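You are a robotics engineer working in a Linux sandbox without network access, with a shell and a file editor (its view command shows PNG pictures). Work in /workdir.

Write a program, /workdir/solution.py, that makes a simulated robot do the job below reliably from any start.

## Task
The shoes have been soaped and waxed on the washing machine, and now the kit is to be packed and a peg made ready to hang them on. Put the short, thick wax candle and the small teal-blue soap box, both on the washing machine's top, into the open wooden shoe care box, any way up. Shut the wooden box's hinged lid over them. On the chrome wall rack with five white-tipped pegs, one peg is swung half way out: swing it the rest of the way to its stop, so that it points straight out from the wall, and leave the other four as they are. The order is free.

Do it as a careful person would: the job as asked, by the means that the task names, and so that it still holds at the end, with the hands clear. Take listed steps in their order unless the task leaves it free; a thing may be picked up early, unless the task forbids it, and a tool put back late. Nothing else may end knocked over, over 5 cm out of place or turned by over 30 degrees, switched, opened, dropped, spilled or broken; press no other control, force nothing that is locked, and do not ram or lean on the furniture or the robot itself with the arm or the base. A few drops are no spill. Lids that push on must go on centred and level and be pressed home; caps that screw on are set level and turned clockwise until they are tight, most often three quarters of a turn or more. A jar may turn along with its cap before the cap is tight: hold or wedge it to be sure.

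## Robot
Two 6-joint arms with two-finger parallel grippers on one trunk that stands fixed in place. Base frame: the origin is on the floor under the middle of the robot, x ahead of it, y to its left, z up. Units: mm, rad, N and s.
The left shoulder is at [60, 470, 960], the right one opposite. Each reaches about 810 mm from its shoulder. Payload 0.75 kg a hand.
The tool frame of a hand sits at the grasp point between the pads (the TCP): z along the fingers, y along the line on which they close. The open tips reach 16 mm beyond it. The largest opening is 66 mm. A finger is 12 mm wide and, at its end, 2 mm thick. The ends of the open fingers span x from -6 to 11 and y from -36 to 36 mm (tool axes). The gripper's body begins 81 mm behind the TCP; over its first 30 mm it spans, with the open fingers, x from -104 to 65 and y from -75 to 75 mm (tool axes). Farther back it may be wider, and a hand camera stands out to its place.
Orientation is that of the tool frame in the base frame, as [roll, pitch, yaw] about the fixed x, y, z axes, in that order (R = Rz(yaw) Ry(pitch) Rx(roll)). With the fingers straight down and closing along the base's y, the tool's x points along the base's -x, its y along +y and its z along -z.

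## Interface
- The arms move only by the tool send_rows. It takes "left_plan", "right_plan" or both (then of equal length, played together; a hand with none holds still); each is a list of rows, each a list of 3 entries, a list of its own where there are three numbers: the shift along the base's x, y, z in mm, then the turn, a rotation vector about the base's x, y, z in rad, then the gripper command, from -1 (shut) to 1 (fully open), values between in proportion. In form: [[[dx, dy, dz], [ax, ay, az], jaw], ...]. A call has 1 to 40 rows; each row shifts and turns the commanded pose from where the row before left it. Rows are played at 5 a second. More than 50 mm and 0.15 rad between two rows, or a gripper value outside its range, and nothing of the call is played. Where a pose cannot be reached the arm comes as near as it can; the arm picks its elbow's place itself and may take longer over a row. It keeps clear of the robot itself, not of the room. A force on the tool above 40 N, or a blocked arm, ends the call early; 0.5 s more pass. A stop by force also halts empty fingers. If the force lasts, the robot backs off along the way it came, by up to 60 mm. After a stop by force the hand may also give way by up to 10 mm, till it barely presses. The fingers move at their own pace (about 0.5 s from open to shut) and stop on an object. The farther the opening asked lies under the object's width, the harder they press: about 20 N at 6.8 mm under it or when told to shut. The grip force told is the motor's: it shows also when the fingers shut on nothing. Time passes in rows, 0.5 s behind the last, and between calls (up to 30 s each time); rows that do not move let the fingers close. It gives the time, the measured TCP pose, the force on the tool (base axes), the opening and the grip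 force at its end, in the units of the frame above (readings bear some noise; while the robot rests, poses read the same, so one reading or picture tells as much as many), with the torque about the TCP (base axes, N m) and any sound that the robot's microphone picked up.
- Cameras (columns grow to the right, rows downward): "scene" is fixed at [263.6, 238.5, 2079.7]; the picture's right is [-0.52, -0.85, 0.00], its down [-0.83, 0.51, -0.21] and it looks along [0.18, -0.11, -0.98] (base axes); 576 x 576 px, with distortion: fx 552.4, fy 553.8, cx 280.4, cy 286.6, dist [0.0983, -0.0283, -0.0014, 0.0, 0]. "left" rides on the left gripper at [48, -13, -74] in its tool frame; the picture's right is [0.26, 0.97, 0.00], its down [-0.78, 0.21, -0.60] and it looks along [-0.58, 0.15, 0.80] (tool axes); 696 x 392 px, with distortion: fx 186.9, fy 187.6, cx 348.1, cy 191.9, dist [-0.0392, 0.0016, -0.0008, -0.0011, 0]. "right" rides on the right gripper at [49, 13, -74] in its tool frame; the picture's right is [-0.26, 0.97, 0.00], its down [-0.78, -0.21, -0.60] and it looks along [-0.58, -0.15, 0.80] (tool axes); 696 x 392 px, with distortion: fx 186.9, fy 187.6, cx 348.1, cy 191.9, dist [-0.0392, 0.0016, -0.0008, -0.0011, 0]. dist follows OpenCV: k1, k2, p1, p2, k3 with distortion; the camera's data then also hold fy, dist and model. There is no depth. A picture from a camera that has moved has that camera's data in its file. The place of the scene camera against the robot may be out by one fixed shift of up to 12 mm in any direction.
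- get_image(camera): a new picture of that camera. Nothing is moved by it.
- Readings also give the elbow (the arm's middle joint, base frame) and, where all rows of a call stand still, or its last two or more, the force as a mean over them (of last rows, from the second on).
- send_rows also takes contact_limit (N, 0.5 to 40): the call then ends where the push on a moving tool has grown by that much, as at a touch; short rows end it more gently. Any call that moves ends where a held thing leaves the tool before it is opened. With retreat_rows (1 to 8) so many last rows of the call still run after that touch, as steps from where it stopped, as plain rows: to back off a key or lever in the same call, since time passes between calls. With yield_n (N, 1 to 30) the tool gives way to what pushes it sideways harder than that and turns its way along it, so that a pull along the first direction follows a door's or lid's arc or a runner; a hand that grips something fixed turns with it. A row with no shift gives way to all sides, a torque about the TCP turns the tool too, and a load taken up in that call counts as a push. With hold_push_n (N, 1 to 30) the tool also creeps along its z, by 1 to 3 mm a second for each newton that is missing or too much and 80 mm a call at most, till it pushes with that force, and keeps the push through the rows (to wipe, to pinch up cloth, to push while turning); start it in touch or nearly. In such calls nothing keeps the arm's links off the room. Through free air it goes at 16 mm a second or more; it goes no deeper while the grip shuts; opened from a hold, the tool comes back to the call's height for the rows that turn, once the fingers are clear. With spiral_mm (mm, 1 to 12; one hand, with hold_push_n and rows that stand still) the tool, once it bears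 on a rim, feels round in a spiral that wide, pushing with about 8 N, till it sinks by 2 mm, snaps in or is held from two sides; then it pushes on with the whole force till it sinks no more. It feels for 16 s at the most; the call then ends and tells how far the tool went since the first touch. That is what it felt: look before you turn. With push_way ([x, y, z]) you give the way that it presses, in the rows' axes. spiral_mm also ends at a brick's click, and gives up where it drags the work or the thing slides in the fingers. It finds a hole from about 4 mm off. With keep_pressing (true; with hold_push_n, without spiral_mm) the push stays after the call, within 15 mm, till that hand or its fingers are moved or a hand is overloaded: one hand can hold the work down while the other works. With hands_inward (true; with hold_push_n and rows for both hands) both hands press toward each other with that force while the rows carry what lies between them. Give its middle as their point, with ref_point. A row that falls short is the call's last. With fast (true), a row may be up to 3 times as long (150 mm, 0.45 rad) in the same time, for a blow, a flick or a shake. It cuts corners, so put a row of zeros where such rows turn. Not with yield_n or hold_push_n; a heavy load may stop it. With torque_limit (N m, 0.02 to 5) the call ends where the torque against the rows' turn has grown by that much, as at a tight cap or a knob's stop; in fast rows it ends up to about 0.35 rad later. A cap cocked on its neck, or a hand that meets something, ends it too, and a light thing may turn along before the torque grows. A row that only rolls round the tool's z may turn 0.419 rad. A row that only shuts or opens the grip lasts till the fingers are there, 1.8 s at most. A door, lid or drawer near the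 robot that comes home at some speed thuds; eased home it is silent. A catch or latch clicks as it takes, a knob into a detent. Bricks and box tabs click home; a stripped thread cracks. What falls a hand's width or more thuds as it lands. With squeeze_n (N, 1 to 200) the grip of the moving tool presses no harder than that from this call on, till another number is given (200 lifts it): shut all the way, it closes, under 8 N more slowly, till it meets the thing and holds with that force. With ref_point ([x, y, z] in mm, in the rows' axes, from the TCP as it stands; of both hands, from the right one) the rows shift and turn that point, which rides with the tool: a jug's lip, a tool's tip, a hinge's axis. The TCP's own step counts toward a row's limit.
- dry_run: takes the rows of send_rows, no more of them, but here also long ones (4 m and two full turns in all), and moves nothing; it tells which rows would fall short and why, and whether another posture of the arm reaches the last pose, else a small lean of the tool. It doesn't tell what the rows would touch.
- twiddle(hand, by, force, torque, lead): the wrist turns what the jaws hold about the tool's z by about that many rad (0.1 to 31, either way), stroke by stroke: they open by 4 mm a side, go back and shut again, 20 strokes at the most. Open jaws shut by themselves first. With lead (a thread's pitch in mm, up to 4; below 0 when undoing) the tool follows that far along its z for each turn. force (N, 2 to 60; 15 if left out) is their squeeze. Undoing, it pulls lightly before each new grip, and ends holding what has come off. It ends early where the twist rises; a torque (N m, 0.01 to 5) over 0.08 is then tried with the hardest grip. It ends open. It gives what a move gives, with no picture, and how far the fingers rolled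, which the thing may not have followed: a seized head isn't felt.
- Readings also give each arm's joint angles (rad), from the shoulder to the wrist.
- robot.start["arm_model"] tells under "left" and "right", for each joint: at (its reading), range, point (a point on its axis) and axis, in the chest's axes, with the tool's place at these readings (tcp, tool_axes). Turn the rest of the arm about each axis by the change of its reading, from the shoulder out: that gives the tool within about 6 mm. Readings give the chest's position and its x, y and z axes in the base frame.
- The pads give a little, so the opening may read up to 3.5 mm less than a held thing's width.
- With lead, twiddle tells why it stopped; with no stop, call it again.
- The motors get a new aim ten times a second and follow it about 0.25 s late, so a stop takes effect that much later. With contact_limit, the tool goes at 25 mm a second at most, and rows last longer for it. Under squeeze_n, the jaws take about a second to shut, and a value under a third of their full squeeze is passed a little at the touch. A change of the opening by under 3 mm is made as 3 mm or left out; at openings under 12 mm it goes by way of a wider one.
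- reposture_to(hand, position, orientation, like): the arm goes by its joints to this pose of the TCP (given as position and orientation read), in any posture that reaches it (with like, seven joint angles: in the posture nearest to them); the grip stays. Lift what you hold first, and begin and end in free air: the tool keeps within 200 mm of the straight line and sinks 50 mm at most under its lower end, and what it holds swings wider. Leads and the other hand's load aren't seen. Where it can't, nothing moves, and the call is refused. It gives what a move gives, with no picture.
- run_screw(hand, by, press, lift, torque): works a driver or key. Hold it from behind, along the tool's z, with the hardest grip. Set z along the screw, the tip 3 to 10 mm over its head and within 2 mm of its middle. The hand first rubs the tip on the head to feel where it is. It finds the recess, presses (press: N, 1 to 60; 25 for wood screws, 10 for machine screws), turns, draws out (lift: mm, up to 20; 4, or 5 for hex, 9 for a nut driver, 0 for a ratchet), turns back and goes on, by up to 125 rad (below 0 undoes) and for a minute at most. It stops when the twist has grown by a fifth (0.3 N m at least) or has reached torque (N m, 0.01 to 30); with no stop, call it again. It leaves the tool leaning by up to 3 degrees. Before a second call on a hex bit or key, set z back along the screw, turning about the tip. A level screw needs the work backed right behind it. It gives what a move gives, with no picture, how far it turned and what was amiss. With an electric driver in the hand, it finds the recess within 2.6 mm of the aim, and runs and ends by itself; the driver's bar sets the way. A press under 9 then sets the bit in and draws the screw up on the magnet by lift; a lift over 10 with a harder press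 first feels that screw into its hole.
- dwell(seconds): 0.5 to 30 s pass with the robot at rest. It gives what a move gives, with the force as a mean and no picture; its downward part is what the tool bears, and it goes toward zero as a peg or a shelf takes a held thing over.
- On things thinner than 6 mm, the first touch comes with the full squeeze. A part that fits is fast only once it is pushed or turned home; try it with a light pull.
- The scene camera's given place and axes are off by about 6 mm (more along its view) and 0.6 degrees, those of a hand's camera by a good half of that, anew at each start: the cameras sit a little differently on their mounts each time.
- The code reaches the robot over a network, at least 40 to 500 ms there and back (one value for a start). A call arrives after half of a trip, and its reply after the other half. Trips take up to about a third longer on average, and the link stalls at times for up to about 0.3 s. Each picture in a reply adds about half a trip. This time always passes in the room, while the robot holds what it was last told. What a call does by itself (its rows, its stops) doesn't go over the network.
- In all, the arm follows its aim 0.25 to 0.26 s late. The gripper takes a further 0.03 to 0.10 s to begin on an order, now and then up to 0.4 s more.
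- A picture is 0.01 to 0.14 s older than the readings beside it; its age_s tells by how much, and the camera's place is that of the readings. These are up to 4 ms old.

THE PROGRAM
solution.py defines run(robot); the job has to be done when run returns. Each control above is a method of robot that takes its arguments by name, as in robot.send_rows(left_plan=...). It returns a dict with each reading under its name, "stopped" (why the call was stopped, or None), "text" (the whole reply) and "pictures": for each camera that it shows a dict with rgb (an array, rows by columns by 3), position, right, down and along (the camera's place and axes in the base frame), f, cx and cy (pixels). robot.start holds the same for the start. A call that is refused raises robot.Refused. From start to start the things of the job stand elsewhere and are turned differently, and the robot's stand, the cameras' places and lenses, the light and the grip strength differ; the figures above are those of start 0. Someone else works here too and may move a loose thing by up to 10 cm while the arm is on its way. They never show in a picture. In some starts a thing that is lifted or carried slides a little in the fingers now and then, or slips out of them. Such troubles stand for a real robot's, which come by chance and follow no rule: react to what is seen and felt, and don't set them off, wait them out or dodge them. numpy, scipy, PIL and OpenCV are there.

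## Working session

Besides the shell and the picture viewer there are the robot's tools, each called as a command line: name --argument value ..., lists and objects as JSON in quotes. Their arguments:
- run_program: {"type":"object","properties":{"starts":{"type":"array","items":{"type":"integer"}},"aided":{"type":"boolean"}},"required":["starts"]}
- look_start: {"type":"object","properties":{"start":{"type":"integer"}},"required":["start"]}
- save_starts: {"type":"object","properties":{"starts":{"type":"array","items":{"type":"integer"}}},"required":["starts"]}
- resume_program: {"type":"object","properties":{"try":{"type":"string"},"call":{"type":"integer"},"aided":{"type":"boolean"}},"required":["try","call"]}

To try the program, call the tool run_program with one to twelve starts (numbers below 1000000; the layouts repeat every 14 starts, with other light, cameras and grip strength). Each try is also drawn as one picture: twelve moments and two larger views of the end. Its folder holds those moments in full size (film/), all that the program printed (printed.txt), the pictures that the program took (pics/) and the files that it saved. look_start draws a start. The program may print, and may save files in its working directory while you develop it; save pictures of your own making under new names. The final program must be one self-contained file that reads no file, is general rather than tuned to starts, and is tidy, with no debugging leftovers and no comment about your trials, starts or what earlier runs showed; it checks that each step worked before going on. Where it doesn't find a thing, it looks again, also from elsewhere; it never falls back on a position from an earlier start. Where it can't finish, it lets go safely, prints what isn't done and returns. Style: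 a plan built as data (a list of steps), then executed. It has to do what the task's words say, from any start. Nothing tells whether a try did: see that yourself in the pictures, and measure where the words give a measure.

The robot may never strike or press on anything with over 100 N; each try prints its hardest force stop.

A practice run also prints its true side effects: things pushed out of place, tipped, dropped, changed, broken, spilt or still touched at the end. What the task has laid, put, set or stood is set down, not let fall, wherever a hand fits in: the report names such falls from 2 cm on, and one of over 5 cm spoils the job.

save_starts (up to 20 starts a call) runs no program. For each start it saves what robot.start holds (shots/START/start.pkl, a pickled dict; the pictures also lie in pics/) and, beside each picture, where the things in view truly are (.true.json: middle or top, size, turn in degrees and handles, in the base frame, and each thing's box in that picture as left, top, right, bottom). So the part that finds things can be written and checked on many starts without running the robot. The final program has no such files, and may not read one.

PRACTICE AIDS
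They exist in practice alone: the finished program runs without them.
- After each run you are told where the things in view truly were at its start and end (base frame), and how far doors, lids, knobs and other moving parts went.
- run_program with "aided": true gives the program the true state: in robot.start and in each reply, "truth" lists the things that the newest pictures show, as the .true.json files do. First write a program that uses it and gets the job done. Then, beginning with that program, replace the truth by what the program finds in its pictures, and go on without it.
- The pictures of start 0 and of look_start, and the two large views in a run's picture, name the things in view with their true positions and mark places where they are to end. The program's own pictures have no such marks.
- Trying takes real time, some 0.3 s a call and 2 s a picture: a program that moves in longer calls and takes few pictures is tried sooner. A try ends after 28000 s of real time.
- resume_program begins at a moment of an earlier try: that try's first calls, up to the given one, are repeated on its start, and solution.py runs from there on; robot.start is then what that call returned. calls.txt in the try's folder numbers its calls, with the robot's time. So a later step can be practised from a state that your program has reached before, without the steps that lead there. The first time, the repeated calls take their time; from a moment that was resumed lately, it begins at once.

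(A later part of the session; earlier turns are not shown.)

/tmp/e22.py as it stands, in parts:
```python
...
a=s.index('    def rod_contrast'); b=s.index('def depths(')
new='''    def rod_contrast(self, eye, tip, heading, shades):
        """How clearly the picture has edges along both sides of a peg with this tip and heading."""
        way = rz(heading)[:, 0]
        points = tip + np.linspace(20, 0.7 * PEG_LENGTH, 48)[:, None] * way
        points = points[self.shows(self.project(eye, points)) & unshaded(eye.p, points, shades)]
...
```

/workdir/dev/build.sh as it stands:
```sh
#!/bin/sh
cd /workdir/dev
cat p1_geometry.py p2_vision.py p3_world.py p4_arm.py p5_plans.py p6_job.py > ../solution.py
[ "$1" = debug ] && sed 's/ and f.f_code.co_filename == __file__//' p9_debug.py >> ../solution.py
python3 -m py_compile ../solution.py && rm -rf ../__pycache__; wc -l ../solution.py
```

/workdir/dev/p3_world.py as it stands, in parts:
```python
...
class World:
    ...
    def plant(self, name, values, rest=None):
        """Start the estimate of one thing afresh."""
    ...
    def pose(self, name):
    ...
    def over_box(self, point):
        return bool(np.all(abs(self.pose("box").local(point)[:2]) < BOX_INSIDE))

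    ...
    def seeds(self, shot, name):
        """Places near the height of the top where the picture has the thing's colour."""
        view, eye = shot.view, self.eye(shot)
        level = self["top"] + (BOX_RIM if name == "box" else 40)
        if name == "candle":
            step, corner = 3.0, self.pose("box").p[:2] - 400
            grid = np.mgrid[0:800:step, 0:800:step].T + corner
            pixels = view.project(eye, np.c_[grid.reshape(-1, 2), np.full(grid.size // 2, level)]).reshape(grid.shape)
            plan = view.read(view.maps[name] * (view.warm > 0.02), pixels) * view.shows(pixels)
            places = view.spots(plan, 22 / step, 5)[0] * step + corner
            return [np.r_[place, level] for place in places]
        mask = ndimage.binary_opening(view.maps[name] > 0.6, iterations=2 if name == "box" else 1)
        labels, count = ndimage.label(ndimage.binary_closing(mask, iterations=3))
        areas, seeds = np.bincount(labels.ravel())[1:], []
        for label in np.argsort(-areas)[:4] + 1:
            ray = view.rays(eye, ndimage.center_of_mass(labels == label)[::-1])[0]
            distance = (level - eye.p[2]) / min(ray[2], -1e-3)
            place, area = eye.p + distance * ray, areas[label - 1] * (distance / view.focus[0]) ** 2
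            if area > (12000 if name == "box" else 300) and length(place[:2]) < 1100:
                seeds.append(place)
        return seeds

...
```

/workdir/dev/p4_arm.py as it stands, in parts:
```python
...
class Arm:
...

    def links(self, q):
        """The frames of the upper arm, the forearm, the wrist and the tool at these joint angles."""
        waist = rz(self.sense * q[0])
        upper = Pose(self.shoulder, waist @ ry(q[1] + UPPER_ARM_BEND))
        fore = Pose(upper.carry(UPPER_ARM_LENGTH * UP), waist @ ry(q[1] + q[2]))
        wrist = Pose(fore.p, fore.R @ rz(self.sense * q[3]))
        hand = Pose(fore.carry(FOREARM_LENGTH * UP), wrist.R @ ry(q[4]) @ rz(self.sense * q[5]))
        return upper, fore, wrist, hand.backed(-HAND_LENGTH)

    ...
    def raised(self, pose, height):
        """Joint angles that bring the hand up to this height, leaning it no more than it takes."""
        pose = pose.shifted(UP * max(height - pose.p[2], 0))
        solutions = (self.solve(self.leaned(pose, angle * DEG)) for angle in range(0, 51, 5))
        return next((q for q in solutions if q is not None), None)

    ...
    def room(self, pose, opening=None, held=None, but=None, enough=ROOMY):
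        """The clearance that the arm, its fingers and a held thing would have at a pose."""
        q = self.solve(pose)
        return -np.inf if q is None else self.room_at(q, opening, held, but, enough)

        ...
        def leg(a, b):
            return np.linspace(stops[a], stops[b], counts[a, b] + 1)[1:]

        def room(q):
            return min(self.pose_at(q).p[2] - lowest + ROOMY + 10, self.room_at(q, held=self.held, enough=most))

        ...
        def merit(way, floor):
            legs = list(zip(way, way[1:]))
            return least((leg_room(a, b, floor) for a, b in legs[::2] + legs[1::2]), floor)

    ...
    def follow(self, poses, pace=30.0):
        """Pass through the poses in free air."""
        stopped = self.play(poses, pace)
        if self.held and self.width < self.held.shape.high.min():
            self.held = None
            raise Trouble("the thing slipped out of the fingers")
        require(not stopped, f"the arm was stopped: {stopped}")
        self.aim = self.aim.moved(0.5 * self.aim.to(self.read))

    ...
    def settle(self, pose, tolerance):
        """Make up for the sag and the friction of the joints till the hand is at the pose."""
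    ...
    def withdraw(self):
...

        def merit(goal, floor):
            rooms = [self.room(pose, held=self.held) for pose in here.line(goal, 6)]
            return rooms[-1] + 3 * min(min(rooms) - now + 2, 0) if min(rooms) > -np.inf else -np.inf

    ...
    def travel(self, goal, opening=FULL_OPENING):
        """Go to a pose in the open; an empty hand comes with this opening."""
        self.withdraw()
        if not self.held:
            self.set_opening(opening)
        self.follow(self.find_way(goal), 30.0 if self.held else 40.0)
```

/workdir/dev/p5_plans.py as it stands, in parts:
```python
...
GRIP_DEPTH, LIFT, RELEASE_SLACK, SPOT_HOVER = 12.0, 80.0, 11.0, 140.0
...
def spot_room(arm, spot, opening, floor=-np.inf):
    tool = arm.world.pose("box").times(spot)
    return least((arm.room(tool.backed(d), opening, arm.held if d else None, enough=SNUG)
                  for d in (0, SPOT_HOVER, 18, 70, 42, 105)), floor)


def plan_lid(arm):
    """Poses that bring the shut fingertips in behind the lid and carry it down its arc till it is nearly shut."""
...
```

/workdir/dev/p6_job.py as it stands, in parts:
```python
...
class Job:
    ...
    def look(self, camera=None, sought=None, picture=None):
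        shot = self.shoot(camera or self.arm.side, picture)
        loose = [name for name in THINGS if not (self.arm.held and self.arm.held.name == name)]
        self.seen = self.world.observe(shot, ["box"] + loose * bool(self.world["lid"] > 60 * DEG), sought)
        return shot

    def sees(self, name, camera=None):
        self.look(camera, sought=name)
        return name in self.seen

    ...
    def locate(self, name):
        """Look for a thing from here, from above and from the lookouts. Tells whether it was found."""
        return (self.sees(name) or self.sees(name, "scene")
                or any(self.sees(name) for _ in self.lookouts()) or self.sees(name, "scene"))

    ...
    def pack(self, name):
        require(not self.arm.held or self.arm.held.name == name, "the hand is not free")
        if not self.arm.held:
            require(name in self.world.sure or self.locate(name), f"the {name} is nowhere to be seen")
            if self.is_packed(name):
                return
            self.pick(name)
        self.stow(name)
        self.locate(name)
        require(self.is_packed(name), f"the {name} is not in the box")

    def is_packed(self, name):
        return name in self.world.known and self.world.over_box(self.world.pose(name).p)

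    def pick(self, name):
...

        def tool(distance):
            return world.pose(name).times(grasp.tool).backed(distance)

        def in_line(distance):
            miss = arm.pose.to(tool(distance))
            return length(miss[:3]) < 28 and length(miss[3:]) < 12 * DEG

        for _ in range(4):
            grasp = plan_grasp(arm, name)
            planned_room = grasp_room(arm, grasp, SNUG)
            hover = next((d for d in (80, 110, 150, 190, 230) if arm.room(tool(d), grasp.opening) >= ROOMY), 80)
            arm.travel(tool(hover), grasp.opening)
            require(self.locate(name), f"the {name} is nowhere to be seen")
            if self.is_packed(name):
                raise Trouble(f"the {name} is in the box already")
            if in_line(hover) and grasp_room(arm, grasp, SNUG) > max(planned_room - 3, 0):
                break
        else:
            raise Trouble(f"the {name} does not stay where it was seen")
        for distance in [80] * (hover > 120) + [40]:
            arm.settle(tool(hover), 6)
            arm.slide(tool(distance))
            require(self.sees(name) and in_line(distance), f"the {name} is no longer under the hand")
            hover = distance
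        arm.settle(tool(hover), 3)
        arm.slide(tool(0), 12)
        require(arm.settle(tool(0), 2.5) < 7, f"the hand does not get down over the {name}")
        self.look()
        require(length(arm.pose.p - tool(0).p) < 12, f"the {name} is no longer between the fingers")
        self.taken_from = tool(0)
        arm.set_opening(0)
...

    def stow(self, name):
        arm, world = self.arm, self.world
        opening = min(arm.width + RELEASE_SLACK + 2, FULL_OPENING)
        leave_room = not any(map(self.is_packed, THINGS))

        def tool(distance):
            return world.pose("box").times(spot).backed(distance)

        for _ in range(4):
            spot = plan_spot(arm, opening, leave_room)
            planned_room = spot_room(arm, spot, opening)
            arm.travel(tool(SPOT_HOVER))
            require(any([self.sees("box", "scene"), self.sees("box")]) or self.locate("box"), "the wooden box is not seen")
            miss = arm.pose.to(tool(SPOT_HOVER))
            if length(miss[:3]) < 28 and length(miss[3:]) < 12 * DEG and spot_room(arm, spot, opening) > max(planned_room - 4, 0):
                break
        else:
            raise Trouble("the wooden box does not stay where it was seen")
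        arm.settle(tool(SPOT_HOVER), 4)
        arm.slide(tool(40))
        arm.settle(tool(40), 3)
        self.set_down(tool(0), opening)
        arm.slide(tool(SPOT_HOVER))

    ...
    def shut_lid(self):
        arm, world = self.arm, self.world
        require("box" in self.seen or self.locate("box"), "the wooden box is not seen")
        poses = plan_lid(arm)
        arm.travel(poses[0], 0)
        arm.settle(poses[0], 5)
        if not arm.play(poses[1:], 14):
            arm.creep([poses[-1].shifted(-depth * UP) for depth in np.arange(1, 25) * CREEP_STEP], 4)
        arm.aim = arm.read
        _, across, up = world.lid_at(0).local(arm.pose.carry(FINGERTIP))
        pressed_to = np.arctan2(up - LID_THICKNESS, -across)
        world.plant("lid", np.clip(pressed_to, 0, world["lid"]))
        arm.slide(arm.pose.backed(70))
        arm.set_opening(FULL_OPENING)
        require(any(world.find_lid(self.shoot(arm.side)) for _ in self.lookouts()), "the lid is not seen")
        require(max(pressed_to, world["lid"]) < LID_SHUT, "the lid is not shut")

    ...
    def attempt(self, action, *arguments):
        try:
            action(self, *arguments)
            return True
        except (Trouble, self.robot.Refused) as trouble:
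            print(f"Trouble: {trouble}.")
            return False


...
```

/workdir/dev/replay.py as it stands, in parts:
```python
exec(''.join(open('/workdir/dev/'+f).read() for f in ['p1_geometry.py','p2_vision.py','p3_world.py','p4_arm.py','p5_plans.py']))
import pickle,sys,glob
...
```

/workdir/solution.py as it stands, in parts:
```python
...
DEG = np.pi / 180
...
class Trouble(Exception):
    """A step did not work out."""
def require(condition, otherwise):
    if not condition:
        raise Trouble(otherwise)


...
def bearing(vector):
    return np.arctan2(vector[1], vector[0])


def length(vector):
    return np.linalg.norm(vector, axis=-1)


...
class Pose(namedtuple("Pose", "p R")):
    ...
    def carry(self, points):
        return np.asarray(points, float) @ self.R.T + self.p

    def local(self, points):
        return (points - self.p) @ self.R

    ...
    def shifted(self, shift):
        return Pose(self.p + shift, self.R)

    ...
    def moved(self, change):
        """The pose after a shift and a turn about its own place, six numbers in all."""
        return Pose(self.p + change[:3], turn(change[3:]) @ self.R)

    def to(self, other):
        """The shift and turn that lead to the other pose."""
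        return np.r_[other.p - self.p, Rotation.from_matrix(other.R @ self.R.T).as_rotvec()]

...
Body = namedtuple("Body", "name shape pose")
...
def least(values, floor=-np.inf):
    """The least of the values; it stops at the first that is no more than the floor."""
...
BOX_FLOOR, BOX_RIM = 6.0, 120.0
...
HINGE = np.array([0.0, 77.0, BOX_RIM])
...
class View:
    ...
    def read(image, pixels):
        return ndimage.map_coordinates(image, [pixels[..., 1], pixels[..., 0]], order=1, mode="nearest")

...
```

run_program --starts '[9,15,37]' --aided true

```text
start 9: the program ran to its end; ended at 106 s after 67 calls; force stops 0; side effects: none; picture: runs/019_start9/film.png
truly, at the start (base frame, mm): pillar candle middle [319.0, 322.0, 875.0], turned 22.0 degrees; shoe care box middle [420.0, 186.0, 910.0], turned -180.0 degrees; laundry soap box middle [430.0, 362.0, 880.0], turned -155.0 degrees; shoe care box lid middle [420.0, 91.0, 1046.0], turned to 100.0 degrees (shut 0.0, open 100.0); second towel arm middle [704.0, 56.0, 1165.0], turned to 45.0 degrees (shut 0.0, open 95.0); floor rag middle [420.0, 549.0, 862.0], its own corners [[423.0, 576.0, 853.0], [490.0, 458.0, 853.0], [287.0, 563.0, 855.0], [466.0, 669.0, 856.0]], 55% lying open; spark button middle [640.0, -440.0, 1230.0], slid to -0.0 (shut 0.0, open 3.0); water heater knob middle [630.0, -310.0, 1230.0], turned to 0.0 degrees (shut 0.0, open 130.0); washing machine program dial middle [256.0, 435.0, 776.0], turned to 0.0 degrees (shut 0.0, open 315.0); washing machine soap drawer middle [347.0, 616.0, 770.0], slid to 0.0 (shut 0.0, open 200.0)
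truly, at the end (base frame, mm): pillar candle middle [384.0, 217.0, 881.0], turned 21.0 degrees; shoe care box middle [420.0, 186.0, 910.0], turned -180.0 degrees; laundry soap box middle [468.0, 191.0, 876.0], turned -90.0 degrees; shoe care box lid middle [420.0, 91.0, 1046.0], turned to 100.0 degrees (shut 0.0, open 100.0); second towel arm middle [704.0, 56.0, 1165.0], turned to 45.0 degrees (shut 0.0, open 95.0); floor rag middle [420.0, 549.0, 862.0], its own corners [[423.0, 576.0, 853.0], [490.0, 458.0, 853.0], [287.0, 563.0, 855.0], [466.0, 669.0, 856.0]], 55% lying open; spark button middle [640.0, -440.0, 1230.0], slid to -0.0 (shut 0.0, open 3.0); water heater knob middle [630.0, -310.0, 1230.0], turned to 0.0 degrees (shut 0.0, open 130.0); washing machine program dial middle [256.0, 435.0, 776.0], turned to 0.0 degrees (shut 0.0, open 315.0)
truly, parts that move: shoe care box lid turns from 0 (shut) to 100 (open) degrees: 100 at the start, 100 to 100 on the way, 100 at the end; second towel arm turns from 0 (shut) to 95 (open) degrees: 45 at the start, 45 to 45 on the way, 45 at the end; spark button slides from 0 (shut) to 3 (open) mm: -0 at the start, -0 to -0 on the way, -0 at the end; water heater knob turns from 0 (shut) to 130 (open) degrees: 0 at the start, 0 to 0 on the way, 0 at the end; washing machine program dial turns from 0 (shut) to 315 (open) degrees: 0 at the start, 0 to 0 on the way, 0 at the end; washing machine soap drawer slides from 0 (shut) to 200 (open) mm: 0 at the start, 0 to 0 on the way, 0 at the end; lowest towel arm turns from 0 (shut) to 95 (open) degrees: 0 at the start, 0 to 0 on the way, 0 at the end; middle towel arm turns from 0 (shut) to 95 (open) degrees: 0 at the start, 0 to 0 on the way, 0 at the end
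Trouble: staged topple.
  at call 21
All done.

start 15: the program ran to its end; ended at 119 s after 78 calls; force stops 0; side effects: none; picture: runs/019_start15/film.png
truly, at the start (base frame, mm): pillar candle middle [319.0, 379.0, 875.0], turned 157.0 degrees; shoe care box middle [397.0, 220.0, 910.0], turned 180.0 degrees; laundry soap box middle [508.0, 383.0, 880.0], turned 41.0 degrees; shoe care box lid middle [397.0, 125.0, 1046.0], turned to 100.0 degrees (shut 0.0, open 100.0); second towel arm middle [704.0, 56.0, 1165.0], turned to 45.0 degrees (shut 0.0, open 95.0); floor rag middle [420.0, 549.0, 862.0], its own corners [[423.0, 576.0, 853.0], [490.0, 458.0, 853.0], [287.0, 563.0, 855.0], [466.0, 669.0, 856.0]], 55% lying open; spark button middle [640.0, -440.0, 1230.0], slid to -0.0 (shut 0.0, open 3.0); water heater knob middle [630.0, -310.0, 1230.0], turned to 0.0 degrees (shut 0.0, open 130.0); washing machine program dial middle [256.0, 435.0, 776.0], turned to 0.0 degrees (shut 0.0, open 315.0); washing machine soap drawer middle [347.0, 616.0, 770.0], slid to 0.0 (shut 0.0, open 200.0)
truly, at the end (base frame, mm): pillar candle middle [363.0, 253.0, 881.0], turned -173.0 degrees; shoe care box middle [397.0, 220.0, 910.0], turned -180.0 degrees; laundry soap box middle [440.0, 223.0, 876.0], turned 87.0 degrees; shoe care box lid middle [397.0, 125.0, 1046.0], turned to 100.0 degrees (shut 0.0, open 100.0); second towel arm middle [704.0, 56.0, 1165.0], turned to 45.0 degrees (shut 0.0, open 95.0); floor rag middle [419.0, 550.0, 862.0], its own corners [[423.0, 576.0, 853.0], [486.0, 461.0, 853.0], [287.0, 564.0, 853.0], [466.0, 669.0, 856.0]], 54% lying open; spark button middle [640.0, -440.0, 1230.0], slid to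 -0.0 (shut 0.0, open 3.0); water heater knob middle [630.0, -310.0, 1230.0], turned to 0.0 degrees (shut 0.0, open 130.0); washing machine program dial middle [256.0, 435.0, 776.0], turned to 0.0 degrees (shut 0.0, open 315.0); washing machine soap drawer middle [347.0, 616.0, 770.0], slid to 0.0 (shut 0.0, open 200.0); washing powder bag middle [677.0, 580.0, 955.0], turned -90.0 degrees
truly, parts that move: shoe care box lid turns from 0 (shut) to 100 (open) degrees: 100 at the start, 100 to 100 on the way, 100 at the end; second towel arm turns from 0 (shut) to 95 (open) degrees: 45 at the start, 45 to 45 on the way, 45 at the end; spark button slides from 0 (shut) to 3 (open) mm: -0 at the start, -0 to -0 on the way, -0 at the end; water heater knob turns from 0 (shut) to 130 (open) degrees: 0 at the start, 0 to 0 on the way, 0 at the end; washing machine program dial turns from 0 (shut) to 315 (open) degrees: 0 at the start, 0 to 0 on the way, 0 at the end; washing machine soap drawer slides from 0 (shut) to 200 (open) mm: 0 at the start, 0 to 0 on the way, 0 at the end; lowest towel arm turns from 0 (shut) to 95 (open) degrees: 0 at the start, 0 to 0 on the way, 0 at the end; middle towel arm turns from 0 (shut) to 95 (open) degrees: 0 at the start, 0 to 0 on the way, 0 at the end
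Trouble: staged topple.
  at call 25
All done.

start 37: the program ran to its end; ended at 132 s after 76 calls; force stops 0; side effects: none; picture: runs/019_start37/film.png
truly, at the start (base frame, mm): pillar candle middle [319.0, 322.0, 875.0], turned 22.0 degrees; shoe care box middle [420.0, 186.0, 910.0], turned -180.0 degrees; laundry soap box middle [430.0, 362.0, 880.0], turned -155.0 degrees; shoe care box lid middle [420.0, 91.0, 1046.0], turned to 100.0 degrees (shut 0.0, open 100.0); second towel arm middle [704.0, 56.0, 1165.0], turned to 45.0 degrees (shut 0.0, open 95.0); floor rag middle [420.0, 549.0, 862.0], its own corners [[423.0, 576.0, 853.0], [490.0, 458.0, 853.0], [287.0, 563.0, 855.0], [466.0, 669.0, 856.0]], 55% lying open; spark button middle [640.0, -440.0, 1230.0], slid to -0.0 (shut 0.0, open 3.0); water heater knob middle [630.0, -310.0, 1230.0], turned to 0.0 degrees (shut 0.0, open 130.0); washing machine program dial middle [256.0, 435.0, 776.0], turned to 0.0 degrees (shut 0.0, open 315.0); washing machine soap drawer middle [347.0, 616.0, 770.0], slid to 0.0 (shut 0.0, open 200.0)
truly, at the end (base frame, mm): pillar candle middle [386.0, 218.0, 881.0], turned 23.0 degrees; shoe care box middle [420.0, 186.0, 910.0], turned 180.0 degrees; laundry soap box middle [463.0, 194.0, 876.0], turned -90.0 degrees; shoe care box lid middle [420.0, 91.0, 1046.0], turned to 100.0 degrees (shut 0.0, open 100.0); second towel arm middle [704.0, 56.0, 1165.0], turned to 45.0 degrees (shut 0.0, open 95.0); floor rag middle [420.0, 549.0, 862.0], its own corners [[423.0, 576.0, 853.0], [490.0, 458.0, 853.0], [287.0, 563.0, 855.0], [466.0, 669.0, 856.0]], 55% lying open; spark button middle [640.0, -440.0, 1230.0], slid to -0.0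 (shut 0.0, open 3.0); water heater knob middle [630.0, -310.0, 1230.0], turned to 0.0 degrees (shut 0.0, open 130.0); washing machine program dial middle [256.0, 435.0, 776.0], turned to 0.0 degrees (shut 0.0, open 315.0); washing machine soap drawer middle [347.0, 616.0, 770.0], slid to 0.0 (shut 0.0, open 200.0)
truly, parts that move: shoe care box lid turns from 0 (shut) to 100 (open) degrees: 100 at the start, 100 to 100 on the way, 100 at the end; second towel arm turns from 0 (shut) to 95 (open) degrees: 45 at the start, 45 to 45 on the way, 45 at the end; spark button slides from 0 (shut) to 3 (open) mm: -0 at the start, -0 to -0 on the way, -0 at the end; water heater knob turns from 0 (shut) to 130 (open) degrees: 0 at the start, 0 to 0 on the way, 0 at the end; washing machine program dial turns from 0 (shut) to 315 (open) degrees: 0 at the start, 0 to 0 on the way, 0 at the end; washing machine soap drawer slides from 0 (shut) to 200 (open) mm: 0 at the start, 0 to 0 on the way, 0 at the end; lowest towel arm turns from 0 (shut) to 95 (open) degrees: 0 at the start, 0 to 0 on the way, 0 at the end; middle towel arm turns from 0 (shut) to 95 (open) degrees: 0 at the start, 0 to 0 on the way, 0 at the end
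Trouble: staged topple.
  at call 26
All done.
```

```bash
cd /workdir/dev; ./build.sh; cd ..; awk 'length>120{print FILENAME":"FNR": "length": "$0}' solution.py; python3 - <<'E'
import ast,re
src=open('/workdir/solution.py').read(); t=ast.parse(src)
names=set()
for n in ast.walk(t):
    if isinstance(n,(ast.FunctionDef,ast.ClassDef)): names.add(n.name)
    elif isinstance(n,ast.Name) and isinstance(n.ctx,ast.Store): names.add(n.id)
    elif isinstance(n,ast.Attribute) and isinstance(n.ctx,ast.Store): names.add(n.attr)
print('used once:',[n for n in names if len(re.findall(r'\b'+re.escape(n)+r'\b',src))<2])
for f in ast.walk(t):
    if isinstance(f,ast.FunctionDef):
        st={n.id for n in ast.walk(f) if isinstance(n,ast.Name) and isinstance(n.ctx,ast.Store)}|{a.arg for a in f.args.args}
        ld={n.id for n in ast.walk(f) if isinstance(n,ast.Name) and isinstance(n.ctx,ast.Load)}
        u=st-ld-{'_','self'}
        if u: print(f.name,u)
E
grep -nE "open\(|pickle|truth|dbg|debug|print\(|trial[s ]*[0-9]|start [0-9]" solution.py | grep -v "trial\b" ; grep -n "#" solution.py | grep -v "# ---" | cut -c1-170
```

```text
1510 ../solution.py
solution.py:637: 126:         return walls > 8 and np.median(view.read(view.warm, inside)) > 0.06 and np.median(view.read(view.light, inside)) > 0.5
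solution.py:859: 121:         return [Body("finger", shape, pose.shifted(side * opening / 2 * pose.R[:, 1])) for side, shape in shapes.items()]
solution.py:891: 123:             vias.append(self.raised(pose.shifted(pull * (self.shoulder - pose.p) * [1, 1, 0]), self.world["top"] + height))
solution.py:904: 122:                 leg_rooms[a, b] = least((room(q) for k in (0, 4, 2, 6, 1, 3, 5, 7) for q in leg(a, b)[::-1][k::8]), floor)
solution.py:911: 123:         ways = [(0, 1)] + [(0, *between, 1) for k in (1, 2) for between in itertools.permutations(range(2, len(stops)), k)]
solution.py:1154: 123:     options = [(0.04 * abs(offset) + 0.02 * abs(yaw) + 0.1 * lean + 0.03 * run_up, (offset, yaw * DEG, lean * DEG, run_up))
solution.py:1339: 123:             require(any([self.sees("box", "scene"), self.sees("box")]) or self.locate("box"), "the wooden box is not seen")
solution.py:1341: 130:             if length(miss[:3]) < 28 and length(miss[3:]) < 12 * DEG and spot_room(arm, spot, opening) > max(planned_room - 4, 0):
solution.py:1364: 123:         world.plant(name, np.r_[thing.p[:2], bearing((thing.R @ rest.T)[:, 0]), BOX_FLOOR * world.over_box(thing.p)], rest)
solution.py:1425: 121:         """Swing the gripped peg: briskly till it is nearly straight, then step by step. Tells whether it was held up."""
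used once: ['__getitem__', 'run']
seeds {'count'}
stow {'name'}
merit {'floor'}
1483:            print(f"Trouble: {trouble}.")
1510:    print("Not done: " + "; ".join(left_undone) + "." if left_undone else "All done.")
184:# The wooden box: origin under its middle, x along its length, hinge on the +y side.
199:# The loose things: their shape about their middle, and the ways in which they can rest.
202:HEADINGS = {"soap": [180, 360, 180], "candle": [1, 180]}  # the degrees after which each rest looks the same again
203:PRINTED = {"soap": np.array([0.0, 1.0, 0.0])}  # the two faces across this axis bear print, not the thing's colour
204:# The blue bands of that print, as they lie on top of a soap box that lies flat.
207:# The peg: origin in its white tip, x along it towards its pivot.
209:PEG_STOP = 5 * DEG  # the rack's stop lies a little beyond square to the wall
214:# The hand in the tool frame, and the links of the arm, each with z along it.
312:        cream = -0.04 if self.camera == "scene" else 0.03  # from above, the lit top looks plain white
397:# What is estimated, with the doubt about each number before it is seen.
398:# Cameras and hands: the shift and turn from where they are read to where they are.
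399:# Box: x, y, heading. Soap and candle: x, y, heading, height over the top. Peg: tip and heading.
403:# How far each may be expected to wander from one picture to the next.
412:# A picture with what the robot knew as it was taken: the camera in the tool frame, the tool as read,
413:# and a function that gives the bodies of the robot that may hide things.
791:ROOMY = 25.0  # the clearance wanted on free ways
804:        self.limits[[2, 4], 0] = 0.6, 0.3  # neither the elbow nor the wrist is ever quite straight
912:        # A load is better kept over the top than taken out towards the robot.
1018:SNUG = 14.0  # the clearance wanted where the hand goes in between things
1021:LID_AJAR = 2 * DEG  # from here on the lid is eased home
1022:EASY_ELBOW = 1.0  # with a straighter elbow, the friction of the joints reads as a large force
1023:PEG_OVERSWING = 11 * DEG  # how far beyond square to the wall the stop is felt for
1025:# The tool's pose in the thing's frame, the thing as it will sit in the hand, the least and the greatest
1026:# width at which the fingers may close on it, and the opening to come with.
1192:# High poses from which the left hand overlooks the work: x, y, z, yaw and lean. The right hand's mirror them.
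1195:LID_SHUT, PEG_HOME = 4 * DEG, 1.2 * DEG  # how near to their stops they must be seen
1196:TOUCH = 10.0  # the growth of force, in N, that counts as a touch
```

```bash
cd /workdir/dev; cat > /tmp/e26.py <<'E'
def sub(f,old,new):
    p='/workdir/dev/'+f; s=open(p).read(); assert s.count(old)==1,(old,s.count(old)); open(p,'w').write(s.replace(old,new))
sub('p3_world.py','''        return walls > 8 and np.median(view.read(view.warm, inside)) > 0.06 and np.median(view.read(view.light, inside)) > 0.5
''','''        warm, light = (np.median(view.read(image, inside)) for image in (view.warm, view.light))
        return walls > 8 and warm > 0.06 and light > 0.5
''')
sub('p3_world.py','labels, count = ndimage.label','labels, _ = ndimage.label')
sub('p4_arm.py','''        return [Body("finger", shape, pose.shifted(side * opening / 2 * pose.R[:, 1])) for side, shape in shapes.items()]
''','''        half = opening / 2 * pose.R[:, 1]
        return [Body("finger", shape, pose.shifted(side * half)) for side, shape in shapes.items()]
''')
sub('p4_arm.py','''            vias.append(self.raised(pose.shifted(pull * (self.shoulder - pose.p) * [1, 1, 0]), self.world["top"] + height))
''','''            pulled = pose.shifted(pull * (self.shoulder - pose.p) * [1, 1, 0])
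            vias.append(self.raised(pulled, self.world["top"] + height))
''')
sub('p4_arm.py','''                leg_rooms[a, b] = least((room(q) for k in (0, 4, 2, 6, 1, 3, 5, 7) for q in leg(a, b)[::-1][k::8]), floor)
''','''                coarse_to_fine = (q for k in (0, 4, 2, 6, 1, 3, 5, 7) for q in leg(a, b)[::-1][k::8])
                leg_rooms[a, b] = least(map(room, coarse_to_fine), floor)
''')
sub('p4_arm.py','''        ways = [(0, 1)] + [(0, *between, 1) for k in (1, 2) for between in itertools.permutations(range(2, len(stops)), k)]
''','''        ways = [(0, *between, 1) for k in range(3) for between in itertools.permutations(range(2, len(stops)), k)]
''')
sub('p4_arm.py','def merit(goal, floor):','def merit(goal, _):')
sub('p4_arm.py','''    def links(self, q):''','''    def is_near(self, pose):
        miss = self.pose.to(pose)
        return length(miss[:3]) < 28 and length(miss[3:]) < 12 * DEG

    def links(self, q):''')
sub('p4_arm.py','''            self.held = None
            raise Trouble("the thing slipped out of the fingers")
''','''            name, self.held = self.held.name, None
            raise Trouble(f"the {name} slipped out of the fingers")
''')
sub('p5_plans.py','''    options = [(0.04 * abs(offset) + 0.02 * abs(yaw) + 0.1 * lean + 0.03 * run_up, (offset, yaw * DEG, lean * DEG, run_up))
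''','''    options = [(0.04 * abs(offset) + 0.02 * abs(yaw) + 0.1 * lean + 0.03 * run_up,
                (offset, yaw * DEG, lean * DEG, run_up))
''')
sub('p6_job.py','''        def in_line(distance):
            miss = arm.pose.to(tool(distance))
            return length(miss[:3]) < 28 and length(miss[3:]) < 12 * DEG

''','')
sub('p6_job.py','''            if self.is_packed(name):
                raise Trouble(f"the {name} is in the box already")
            if in_line(hover) and''','''            require(not self.is_packed(name), f"the {name} is in the box already")
            if arm.is_near(tool(hover)) and''')
sub('p6_job.py','self.sees(name) and in_line(distance)','self.sees(name) and arm.is_near(tool(distance))')
sub('p6_job.py','self.stow(name)','self.stow()')
sub('p6_job.py','def stow(self, name):','def stow(self):')
sub('p6_job.py','''            require(any([self.sees("box", "scene"), self.sees("box")]) or self.locate("box"), "the wooden box is not seen")
            miss = arm.pose.to(tool(SPOT_HOVER))
            if length(miss[:3]) < 28 and length(miss[3:]) < 12 * DEG and spot_room(arm, spot, opening) > max(planned_room - 4, 0):
''','''            sightings = [self.sees("box", camera) for camera in ("scene", arm.side)]
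            require(any(sightings) or self.locate("box"), "the wooden box is not seen")
            if arm.is_near(tool(SPOT_HOVER)) and spot_room(arm, spot, opening) > max(planned_room - 4, 0):
''')
sub('p6_job.py','''        world.plant(name, np.r_[thing.p[:2], bearing((thing.R @ rest.T)[:, 0]), BOX_FLOOR * world.over_box(thing.p)], rest)
''','''        heading, lift = bearing((thing.R @ rest.T)[:, 0]), BOX_FLOOR * world.over_box(thing.p)
        world.plant(name, np.r_[thing.p[:2], heading, lift], rest)
''')
sub('p6_job.py','''        poses = plan_lid(arm)
        arm.travel(poses[0], 0)
        arm.settle(poses[0], 5)
''','''        for _ in range(4):
            poses, box = plan_lid(arm), world.pose("box")
            arm.travel(poses[0], 0)
            self.look("scene", sought="box")
            if length(world.pose("lid").local(box.carry(HINGE))) < 12 and abs(box.to(world.pose("box"))[5]) < 4 * DEG:
                break
        else:
            raise Trouble("the wooden box does not stay where it was seen")
        arm.settle(poses[0], 5)
''')
sub('p6_job.py','''            if length(world.pose("lid").local(box.carry(HINGE))) < 12 and abs(box.to(world.pose("box"))[5]) < 4 * DEG:
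''','''            moved = box.to(world.pose("box"))
            if length(moved[:3]) < 12 and length(moved[3:]) < 4 * DEG:
''')
sub('p6_job.py','"""Swing the gripped peg: briskly till it is nearly straight, then step by step. Tells whether it was held up."""','"""Swing the gripped peg briskly till nearly straight, then step by step. Tells whether it was held up."""')
sub('p6_job.py','except (Trouble, self.robot.Refused) as trouble','except (Trouble, self.robot.Refused, np.linalg.LinAlgError) as trouble')
E
python3 /tmp/e26.py; ./build.sh; awk 'length>120{print FNR": "length}' ../solution.py; ./build.sh debug
```

```text
1522 ../solution.py
1598 ../solution.py
```

run_program --starts '[60,68,64,67,65,63]' --aided true

```text
start 60: the program ran to its end; ended at 210 s after 135 calls; force stops 0; side effects: none; picture: runs/020_start60/film.png
truly, at the start (base frame, mm): pillar candle middle [299.0, 308.0, 875.0], turned 96.0 degrees; shoe care box middle [507.0, 179.0, 910.0], turned 162.0 degrees; laundry soap box middle [398.0, 325.0, 880.0], turned 0.0 degrees; shoe care box lid middle [478.0, 89.0, 1046.0], turned to 100.0 degrees (shut 0.0, open 100.0); second towel arm middle [704.0, 6.0, 1165.0], turned to 45.0 degrees (shut 0.0, open 95.0); floor rag middle [420.0, 499.0, 862.0], its own corners [[423.0, 526.0, 853.0], [490.0, 408.0, 853.0], [287.0, 513.0, 855.0], [466.0, 619.0, 856.0]], 55% lying open; spark button middle [640.0, -490.0, 1230.0], slid to -0.0 (shut 0.0, open 3.0); water heater knob middle [630.0, -360.0, 1230.0], turned to 0.0 degrees (shut 0.0, open 130.0); washing machine program dial middle [256.0, 385.0, 776.0], turned to 0.0 degrees (shut 0.0, open 315.0); washing machine soap drawer middle [347.0, 566.0,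 770.0], slid to 0.0 (shut 0.0, open 200.0); washing powder bag middle [668.0, 530.0, 955.0], turned -90.0 degrees
truly, at the end (base frame, mm): shoe care box middle [507.0, 179.0, 910.0], turned 162.0 degrees; shoe care box lid middle [507.0, 180.0, 974.0], turned to -0.0 degrees (shut 0.0, open 100.0); second towel arm middle [661.0, -113.0, 1165.0], turned to 95.0 degrees (shut 0.0, open 95.0); floor rag middle [420.0, 499.0, 862.0], its own corners [[423.0, 526.0, 853.0], [490.0, 408.0, 853.0], [287.0, 513.0, 855.0], [466.0, 619.0, 856.0]], 55% lying open; spark button middle [640.0, -490.0, 1230.0], slid to -0.0 (shut 0.0, open 3.0); water heater knob middle [630.0, -360.0, 1230.0], turned to 0.0 degrees (shut 0.0, open 130.0); washing machine program dial middle [256.0, 385.0, 776.0], turned to 0.0 degrees (shut 0.0, open 315.0); washing machine soap drawer middle [347.0, 566.0, 770.0], slid to 0.0 (shut 0.0, open 200.0); washing powder bag middle [668.0, 530.0, 955.0], turned -90.0 degrees
truly, parts that move: shoe care box lid turns from 0 (shut) to 100 (open) degrees: 100 at the start, -0 to 100 on the way, -0 at the end; second towel arm turns from 0 (shut) to 95 (open) degrees: 45 at the start, 45 to 95 on the way, 95 at the end; spark button slides from 0 (shut) to 3 (open) mm: -0 at the start, -0 to -0 on the way, -0 at the end; water heater knob turns from 0 (shut) to 130 (open) degrees: 0 at the start, 0 to 0 on the way, 0 at the end; washing machine program dial turns from 0 (shut) to 315 (open) degrees: 0 at the start, 0 to 0 on the way, 0 at the end; washing machine soap drawer slides from 0 (shut) to 200 (open) mm: 0 at the start, 0 to 0 on the way, 0 at the end; washing machine power button slides from 0 (shut) to 2 (open) mm: -0 at the start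, -0 to -0 on the way, -0 at the end; washing machine start button slides from 0 (shut) to 2 (open) mm: -0 at the start, -0 to -0 on the way, -0 at the end
All done.

start 68: the program ran to its end; ended at 164 s after 118 calls; force stops 0; side effects: none; picture: runs/020_start68/film.png
truly, at the start (base frame, mm): pillar candle middle [302.0, 402.0, 875.0], turned 97.0 degrees; shoe care box middle [397.0, 226.0, 910.0], turned -165.0 degrees; laundry soap box middle [392.0, 388.0, 880.0], turned 164.0 degrees; shoe care box lid middle [421.0, 134.0, 1046.0], turned to 100.0 degrees (shut 0.0, open 100.0); second towel arm middle [704.0, 56.0, 1165.0], turned to 45.0 degrees (shut 0.0, open 95.0); floor rag middle [420.0, 549.0, 862.0], its own corners [[423.0, 576.0, 853.0], [490.0, 458.0, 853.0], [287.0, 563.0, 855.0], [466.0, 669.0, 856.0]], 55% lying open; spark button middle [640.0, -440.0, 1230.0], slid to -0.0 (shut 0.0, open 3.0); water heater knob middle [630.0, -310.0, 1230.0], turned to 0.0 degrees (shut 0.0, open 130.0); washing machine program dial middle [256.0, 435.0, 776.0], turned to 0.0 degrees (shut 0.0, open 315.0); washing machine soap drawer middle [347.0, 616.0, 770.0], slid to 0.0 (shut 0.0, open 200.0); washing powder bag middle [664.0, 580.0, 955.0], turned -90.0 degrees
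truly, at the end (base frame, mm): shoe care box middle [397.0, 226.0, 910.0], turned -165.0 degrees; shoe care box lid middle [397.0, 227.0, 974.0], turned to -0.0 degrees (shut 0.0, open 100.0); second towel arm middle [661.0, -63.0, 1165.0], turned to 95.0 degrees (shut 0.0, open 95.0); floor rag middle [420.0, 549.0, 862.0], its own corners [[423.0, 576.0, 853.0], [490.0, 458.0, 853.0], [287.0, 563.0, 855.0], [466.0, 669.0, 856.0]], 55% lying open; spark button middle [640.0, -440.0, 1230.0], slid to -0.0 (shut 0.0, open 3.0); water heater knob middle [630.0, -310.0, 1230.0], turned to 0.0 degrees (shut 0.0, open 130.0); washing machine program dial middle [256.0, 435.0, 776.0], turned to 0.0 degrees (shut 0.0, open 315.0); washing machine soap drawer middle [347.0, 616.0, 770.0], slid to 0.0 (shut 0.0, open 200.0); washing powder bag middle [664.0, 580.0, 955.0], turned -90.0 degrees
truly, parts that move: shoe care box lid turns from 0 (shut) to 100 (open) degrees: 100 at the start, -0 to 100 on the way, -0 at the end; second towel arm turns from 0 (shut) to 95 (open) degrees: 45 at the start, 44.9 to 95 on the way, 95 at the end; spark button slides from 0 (shut) to 3 (open) mm: -0 at the start, -0 to -0 on the way, -0 at the end; water heater knob turns from 0 (shut) to 130 (open) degrees: 0 at the start, 0 to 0 on the way, 0 at the end; washing machine program dial turns from 0 (shut) to 315 (open) degrees: 0 at the start, 0 to 0 on the way, 0 at the end; washing machine soap drawer slides from 0 (shut) to 200 (open) mm: 0 at the start, 0 to 0 on the way, 0 at the end; washing machine start button slides from 0 (shut) to 2 (open) mm: -0 at the start, -0 to -0 on the way, -0 at the end; lowest towel arm turns from 0 (shut) to 95 (open) degrees: 0 at the start,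 0 to 0 on the way, 0 at the end
All done.

start 64: the program ran to its end; ended at 183 s after 120 calls; force stops 1, the hardest at 40 N; side effects: none; picture: runs/020_start64/film.png
truly, at the start (base frame, mm): pillar candle middle [322.0, 374.0, 875.0], turned -180.0 degrees; shoe care box middle [423.0, 229.0, 910.0], turned -16.0 degrees; laundry soap box middle [410.0, 375.0, 880.0], turned 0.0 degrees; shoe care box lid middle [449.0, 320.0, 1046.0], turned to 100.0 degrees (shut 0.0, open 100.0); second towel arm middle [704.0, 56.0, 1165.0], turned to 45.0 degrees (shut 0.0, open 95.0); floor rag middle [420.0, 549.0, 862.0], its own corners [[423.0, 576.0, 853.0], [490.0, 458.0, 853.0], [287.0, 563.0, 855.0], [466.0, 669.0, 856.0]], 55% lying open; spark button middle [640.0, -440.0, 1230.0], slid to -0.0 (shut 0.0, open 3.0); water heater knob middle [630.0, -310.0, 1230.0], turned to 0.0 degrees (shut 0.0, open 130.0); washing machine program dial middle [256.0, 435.0, 776.0], turned to 0.0 degrees (shut 0.0, open 315.0); washing machine soap drawer middle [347.0, 616.0, 770.0], slid to 0.0 (shut 0.0, open 200.0)
truly, at the end (base frame, mm): shoe care box middle [423.0, 229.0, 910.0], turned -16.0 degrees; shoe care box lid middle [423.0, 228.0, 974.0], turned to -0.0 degrees (shut 0.0, open 100.0); second towel arm middle [661.0, -63.0, 1165.0], turned to 95.0 degrees (shut 0.0, open 95.0); floor rag middle [420.0, 549.0, 862.0], its own corners [[423.0, 576.0, 853.0], [490.0, 458.0, 853.0], [287.0, 563.0, 855.0], [466.0, 669.0, 856.0]], 55% lying open; spark button middle [640.0, -440.0, 1230.0], slid to -0.0 (shut 0.0, open 3.0); water heater knob middle [630.0, -310.0, 1230.0], turned to 0.0 degrees (shut 0.0, open 130.0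); washing machine program dial middle [256.0, 435.0, 776.0], turned to 0.0 degrees (shut 0.0, open 315.0)
truly, parts that move: shoe care box lid turns from 0 (shut) to 100 (open) degrees: 100 at the start, -0 to 100 on the way, -0 at the end; second towel arm turns from 0 (shut) to 95 (open) degrees: 45 at the start, 45 to 95 on the way, 95 at the end; spark button slides from 0 (shut) to 3 (open) mm: -0 at the start, -0 to -0 on the way, -0 at the end; water heater knob turns from 0 (shut) to 130 (open) degrees: 0 at the start, 0 to 0 on the way, 0 at the end; washing machine program dial turns from 0 (shut) to 315 (open) degrees: 0 at the start, 0 to 0 on the way, 0 at the end; washing machine soap drawer slides from 0 (shut) to 200 (open) mm: 0 at the start, 0 to 0 on the way, 0 at the end; washing machine start button slides from 0 (shut) to 2 (open) mm: -0 at the start, -0 to -0 on the way, -0 at the end; lowest towel arm turns from 0 (shut) to 95 (open) degrees: 0 at the start, 0 to 0 on the way, 0 at the end
All done.

start 67: the program ran to its end; ended at 178 s after 112 calls; force stops 1, the hardest at 40 N; side effects: none; picture: runs/020_start67/film.png
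truly, at the start (base frame, mm): pillar candle middle [342.0, 358.0, 875.0], turned -106.0 degrees; shoe care box middle [406.0, 225.0, 910.0], turned -3.0 degrees; laundry soap box middle [477.0, 387.0, 880.0], turned -24.0 degrees; shoe care box lid middle [412.0, 319.0, 1046.0], turned to 100.0 degrees (shut 0.0, open 100.0); second towel arm middle [704.0, 56.0, 1165.0], turned to 45.0 degrees (shut 0.0, open 95.0); floor rag middle [420.0, 549.0, 862.0], its own corners [[423.0, 576.0, 853.0], [490.0, 458.0, 853.0], [287.0, 563.0, 855.0], [466.0, 669.0, 856.0]], 55% lying open; spark button middle [640.0, -440.0, 1230.0], slid to -0.0 (shut 0.0, open 3.0); water heater knob middle [630.0, -310.0, 1230.0], turned to 0.0 degrees (shut 0.0, open 130.0); washing machine program dial middle [256.0, 435.0, 776.0], turned to 0.0 degrees (shut 0.0, open 315.0); washing machine soap drawer middle [347.0, 616.0, 770.0], slid to 0.0 (shut 0.0, open 200.0); washing machine power button middle [264.0, 280.0, 760.0], slid to -0.0 (shut 0.0, open 2.0)
truly, at the end (base frame, mm): shoe care box middle [406.0, 225.0, 910.0], turned -3.0 degrees; shoe care box lid middle [406.0, 224.0, 974.0], turned to -0.0 degrees (shut 0.0, open 100.0); second towel arm middle [661.0, -63.0, 1165.0], turned to 95.0 degrees (shut 0.0, open 95.0); spark button middle [640.0, -440.0, 1230.0], slid to -0.0 (shut 0.0, open 3.0); floor rag middle [420.0, 549.0, 862.0], its own corners [[423.0, 576.0, 853.0], [490.0, 458.0, 853.0], [287.0, 563.0, 855.0], [466.0, 669.0, 856.0]], 55% lying open; water heater knob middle [630.0, -310.0, 1230.0], turned to 0.0 degrees (shut 0.0, open 130.0); washing machine program dial middle [256.0, 435.0, 776.0], turned to 0.0 degrees (shut 0.0, open 315.0); washing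 machine soap drawer middle [347.0, 616.0, 770.0], slid to 0.0 (shut 0.0, open 200.0)
truly, parts that move: shoe care box lid turns from 0 (shut) to 100 (open) degrees: 100 at the start, -0 to 100 on the way, -0 at the end; second towel arm turns from 0 (shut) to 95 (open) degrees: 45 at the start, 44.9 to 95 on the way, 95 at the end; spark button slides from 0 (shut) to 3 (open) mm: -0 at the start, -0 to -0 on the way, -0 at the end; water heater knob turns from 0 (shut) to 130 (open) degrees: 0 at the start, 0 to 0 on the way, 0 at the end; washing machine program dial turns from 0 (shut) to 315 (open) degrees: 0 at the start, 0 to 0 on the way, 0 at the end; washing machine soap drawer slides from 0 (shut) to 200 (open) mm: 0 at the start, 0 to 0 on the way, 0 at the end; washing machine power button slides from 0 (shut) to 2 (open) mm: -0 at the start, -0 to -0 on the way, -0 at the end; washing machine start button slides from 0 (shut) to 2 (open) mm: -0 at the start, -0 to -0 on the way, -0 at the end
All done.

start 65: the program ran to its end; ended at 190 s after 142 calls; force stops 0; side effects: none; picture: runs/020_start65/film.png
truly, at the start (base frame, mm): pillar candle middle [319.0, 322.0, 875.0], turned 22.0 degrees; shoe care box middle [420.0, 186.0, 910.0], turned -180.0 degrees; laundry soap box middle [430.0, 362.0, 880.0], turned -155.0 degrees; shoe care box lid middle [420.0, 91.0, 1046.0], turned to 100.0 degrees (shut 0.0, open 100.0); second towel arm middle [704.0, 56.0, 1165.0], turned to 45.0 degrees (shut 0.0, open 95.0); floor rag middle [420.0, 549.0, 862.0], its own corners [[423.0, 576.0, 853.0], [490.0, 458.0, 853.0], [287.0, 563.0, 855.0], [466.0, 669.0, 856.0]], 55% lying open; spark button middle [640.0,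 -440.0, 1230.0], slid to -0.0 (shut 0.0, open 3.0); water heater knob middle [630.0, -310.0, 1230.0], turned to 0.0 degrees (shut 0.0, open 130.0); washing machine program dial middle [256.0, 435.0, 776.0], turned to 0.0 degrees (shut 0.0, open 315.0); washing machine soap drawer middle [347.0, 616.0, 770.0], slid to 0.0 (shut 0.0, open 200.0); washing machine power button middle [264.0, 280.0, 760.0], slid to -0.0 (shut 0.0, open 2.0)
truly, at the end (base frame, mm): shoe care box middle [420.0, 186.0, 910.0], turned -180.0 degrees; shoe care box lid middle [420.0, 187.0, 974.0], turned to -0.0 degrees (shut 0.0, open 100.0); second towel arm middle [661.0, -63.0, 1165.0], turned to 95.0 degrees (shut 0.0, open 95.0); spark button middle [640.0, -440.0, 1230.0], slid to -0.0 (shut 0.0, open 3.0); floor rag middle [420.0, 549.0, 862.0], its own corners [[423.0, 576.0, 853.0], [490.0, 458.0, 853.0], [287.0, 563.0, 855.0], [466.0, 669.0, 856.0]], 55% lying open; water heater knob middle [630.0, -310.0, 1230.0], turned to 0.0 degrees (shut 0.0, open 130.0); washing machine program dial middle [256.0, 435.0, 776.0], turned to 0.0 degrees (shut 0.0, open 315.0); washing machine soap drawer middle [347.0, 616.0, 770.0], slid to 0.0 (shut 0.0, open 200.0)
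truly, parts that move: shoe care box lid turns from 0 (shut) to 100 (open) degrees: 100 at the start, -0 to 100 on the way, -0 at the end; second towel arm turns from 0 (shut) to 95 (open) degrees: 45 at the start, 45 to 95 on the way, 95 at the end; spark button slides from 0 (shut) to 3 (open) mm: -0 at the start, -0 to -0 on the way, -0 at the end; water heater knob turns from 0 (shut) to 130 (open) degrees: 0 at the start, 0 to 0 on the way, 0 at the end; washing machine program dial turns from 0 (shut) to 315 (open) degrees: 0 at the start, 0 to 0 on the way, 0 at the end; washing machine soap drawer slides from 0 (shut) to 200 (open) mm: 0 at the start, 0 to 0 on the way, 0 at the end; washing machine power button slides from 0 (shut) to 2 (open) mm: -0 at the start, -0 to -0 on the way, -0 at the end; washing machine start button slides from 0 (shut) to 2 (open) mm: -0 at the start, -0 to -0 on the way, -0 at the end
Trouble: the soap is no longer under the hand.
  at call 12
All done.

start 63: the program ran to its end; ended at 241 s after 156 calls; force stops 0; side effects: none; picture: runs/020_start63/film.png
truly, at the start (base frame, mm): pillar candle middle [387.0, 312.0, 875.0], turned -107.0 degrees; shoe care box middle [420.0, 135.0, 910.0], turned -180.0 degrees; laundry soap box middle [477.0, 282.0, 880.0], turned 98.0 degrees; shoe care box lid middle [420.0, 40.0, 1046.0], turned to 100.0 degrees (shut 0.0, open 100.0); second towel arm middle [704.0, 6.0, 1165.0], turned to 45.0 degrees (shut 0.0, open 95.0); floor rag middle [420.0, 499.0, 862.0], its own corners [[423.0, 526.0, 853.0], [490.0, 408.0, 853.0], [287.0, 513.0, 855.0], [466.0, 619.0, 856.0]], 55% lying open; water heater knob middle [630.0, -360.0, 1230.0], turned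 to 0.0 degrees (shut 0.0, open 130.0); washing machine program dial middle [256.0, 385.0, 776.0], turned to 0.0 degrees (shut 0.0, open 315.0); washing machine soap drawer middle [347.0, 566.0, 770.0], slid to 0.0 (shut 0.0, open 200.0)
truly, at the end (base frame, mm): shoe care box middle [420.0, 135.0, 910.0], turned -180.0 degrees; shoe care box lid middle [420.0, 136.0, 974.0], turned to -0.0 degrees (shut 0.0, open 100.0); second towel arm middle [661.0, -113.0, 1165.0], turned to 95.0 degrees (shut 0.0, open 95.0); floor rag middle [420.0, 499.0, 862.0], its own corners [[423.0, 526.0, 853.0], [490.0, 408.0, 853.0], [287.0, 513.0, 855.0], [466.0, 619.0, 856.0]], 55% lying open; water heater knob middle [630.0, -360.0, 1230.0], turned to 0.0 degrees (shut 0.0, open 130.0); washing machine program dial middle [256.0, 385.0, 776.0], turned to 0.0 degrees (shut 0.0, open 315.0); washing machine soap drawer middle [347.0, 566.0, 770.0], slid to 0.0 (shut 0.0, open 200.0)
truly, parts that move: shoe care box lid turns from 0 (shut) to 100 (open) degrees: 100 at the start, -0 to 100 on the way, -0 at the end; second towel arm turns from 0 (shut) to 95 (open) degrees: 45 at the start, 44.9 to 95 on the way, 95 at the end; water heater knob turns from 0 (shut) to 130 (open) degrees: 0 at the start, 0 to 0 on the way, 0 at the end; washing machine program dial turns from 0 (shut) to 315 (open) degrees: 0 at the start, 0 to 0 on the way, 0 at the end; washing machine soap drawer slides from 0 (shut) to 200 (open) mm: 0 at the start, 0 to 0 on the way, 0 at the end; lowest towel arm turns from 0 (shut) to 95 (open) degrees: 0 at the start, 0 to 0 on the way, 0 at the end; middle towel arm turns from 0 (shut) to 95 (open) degrees: 0 at the start, 0 to 0 on the way, 0 at the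 end; fourth towel arm turns from 0 (shut) to 95 (open) degrees: 0 at the start, 0 to 0 on the way, 0 at the end
Trouble: the arm was stopped: it fell short.
  at call 118
All done.
```

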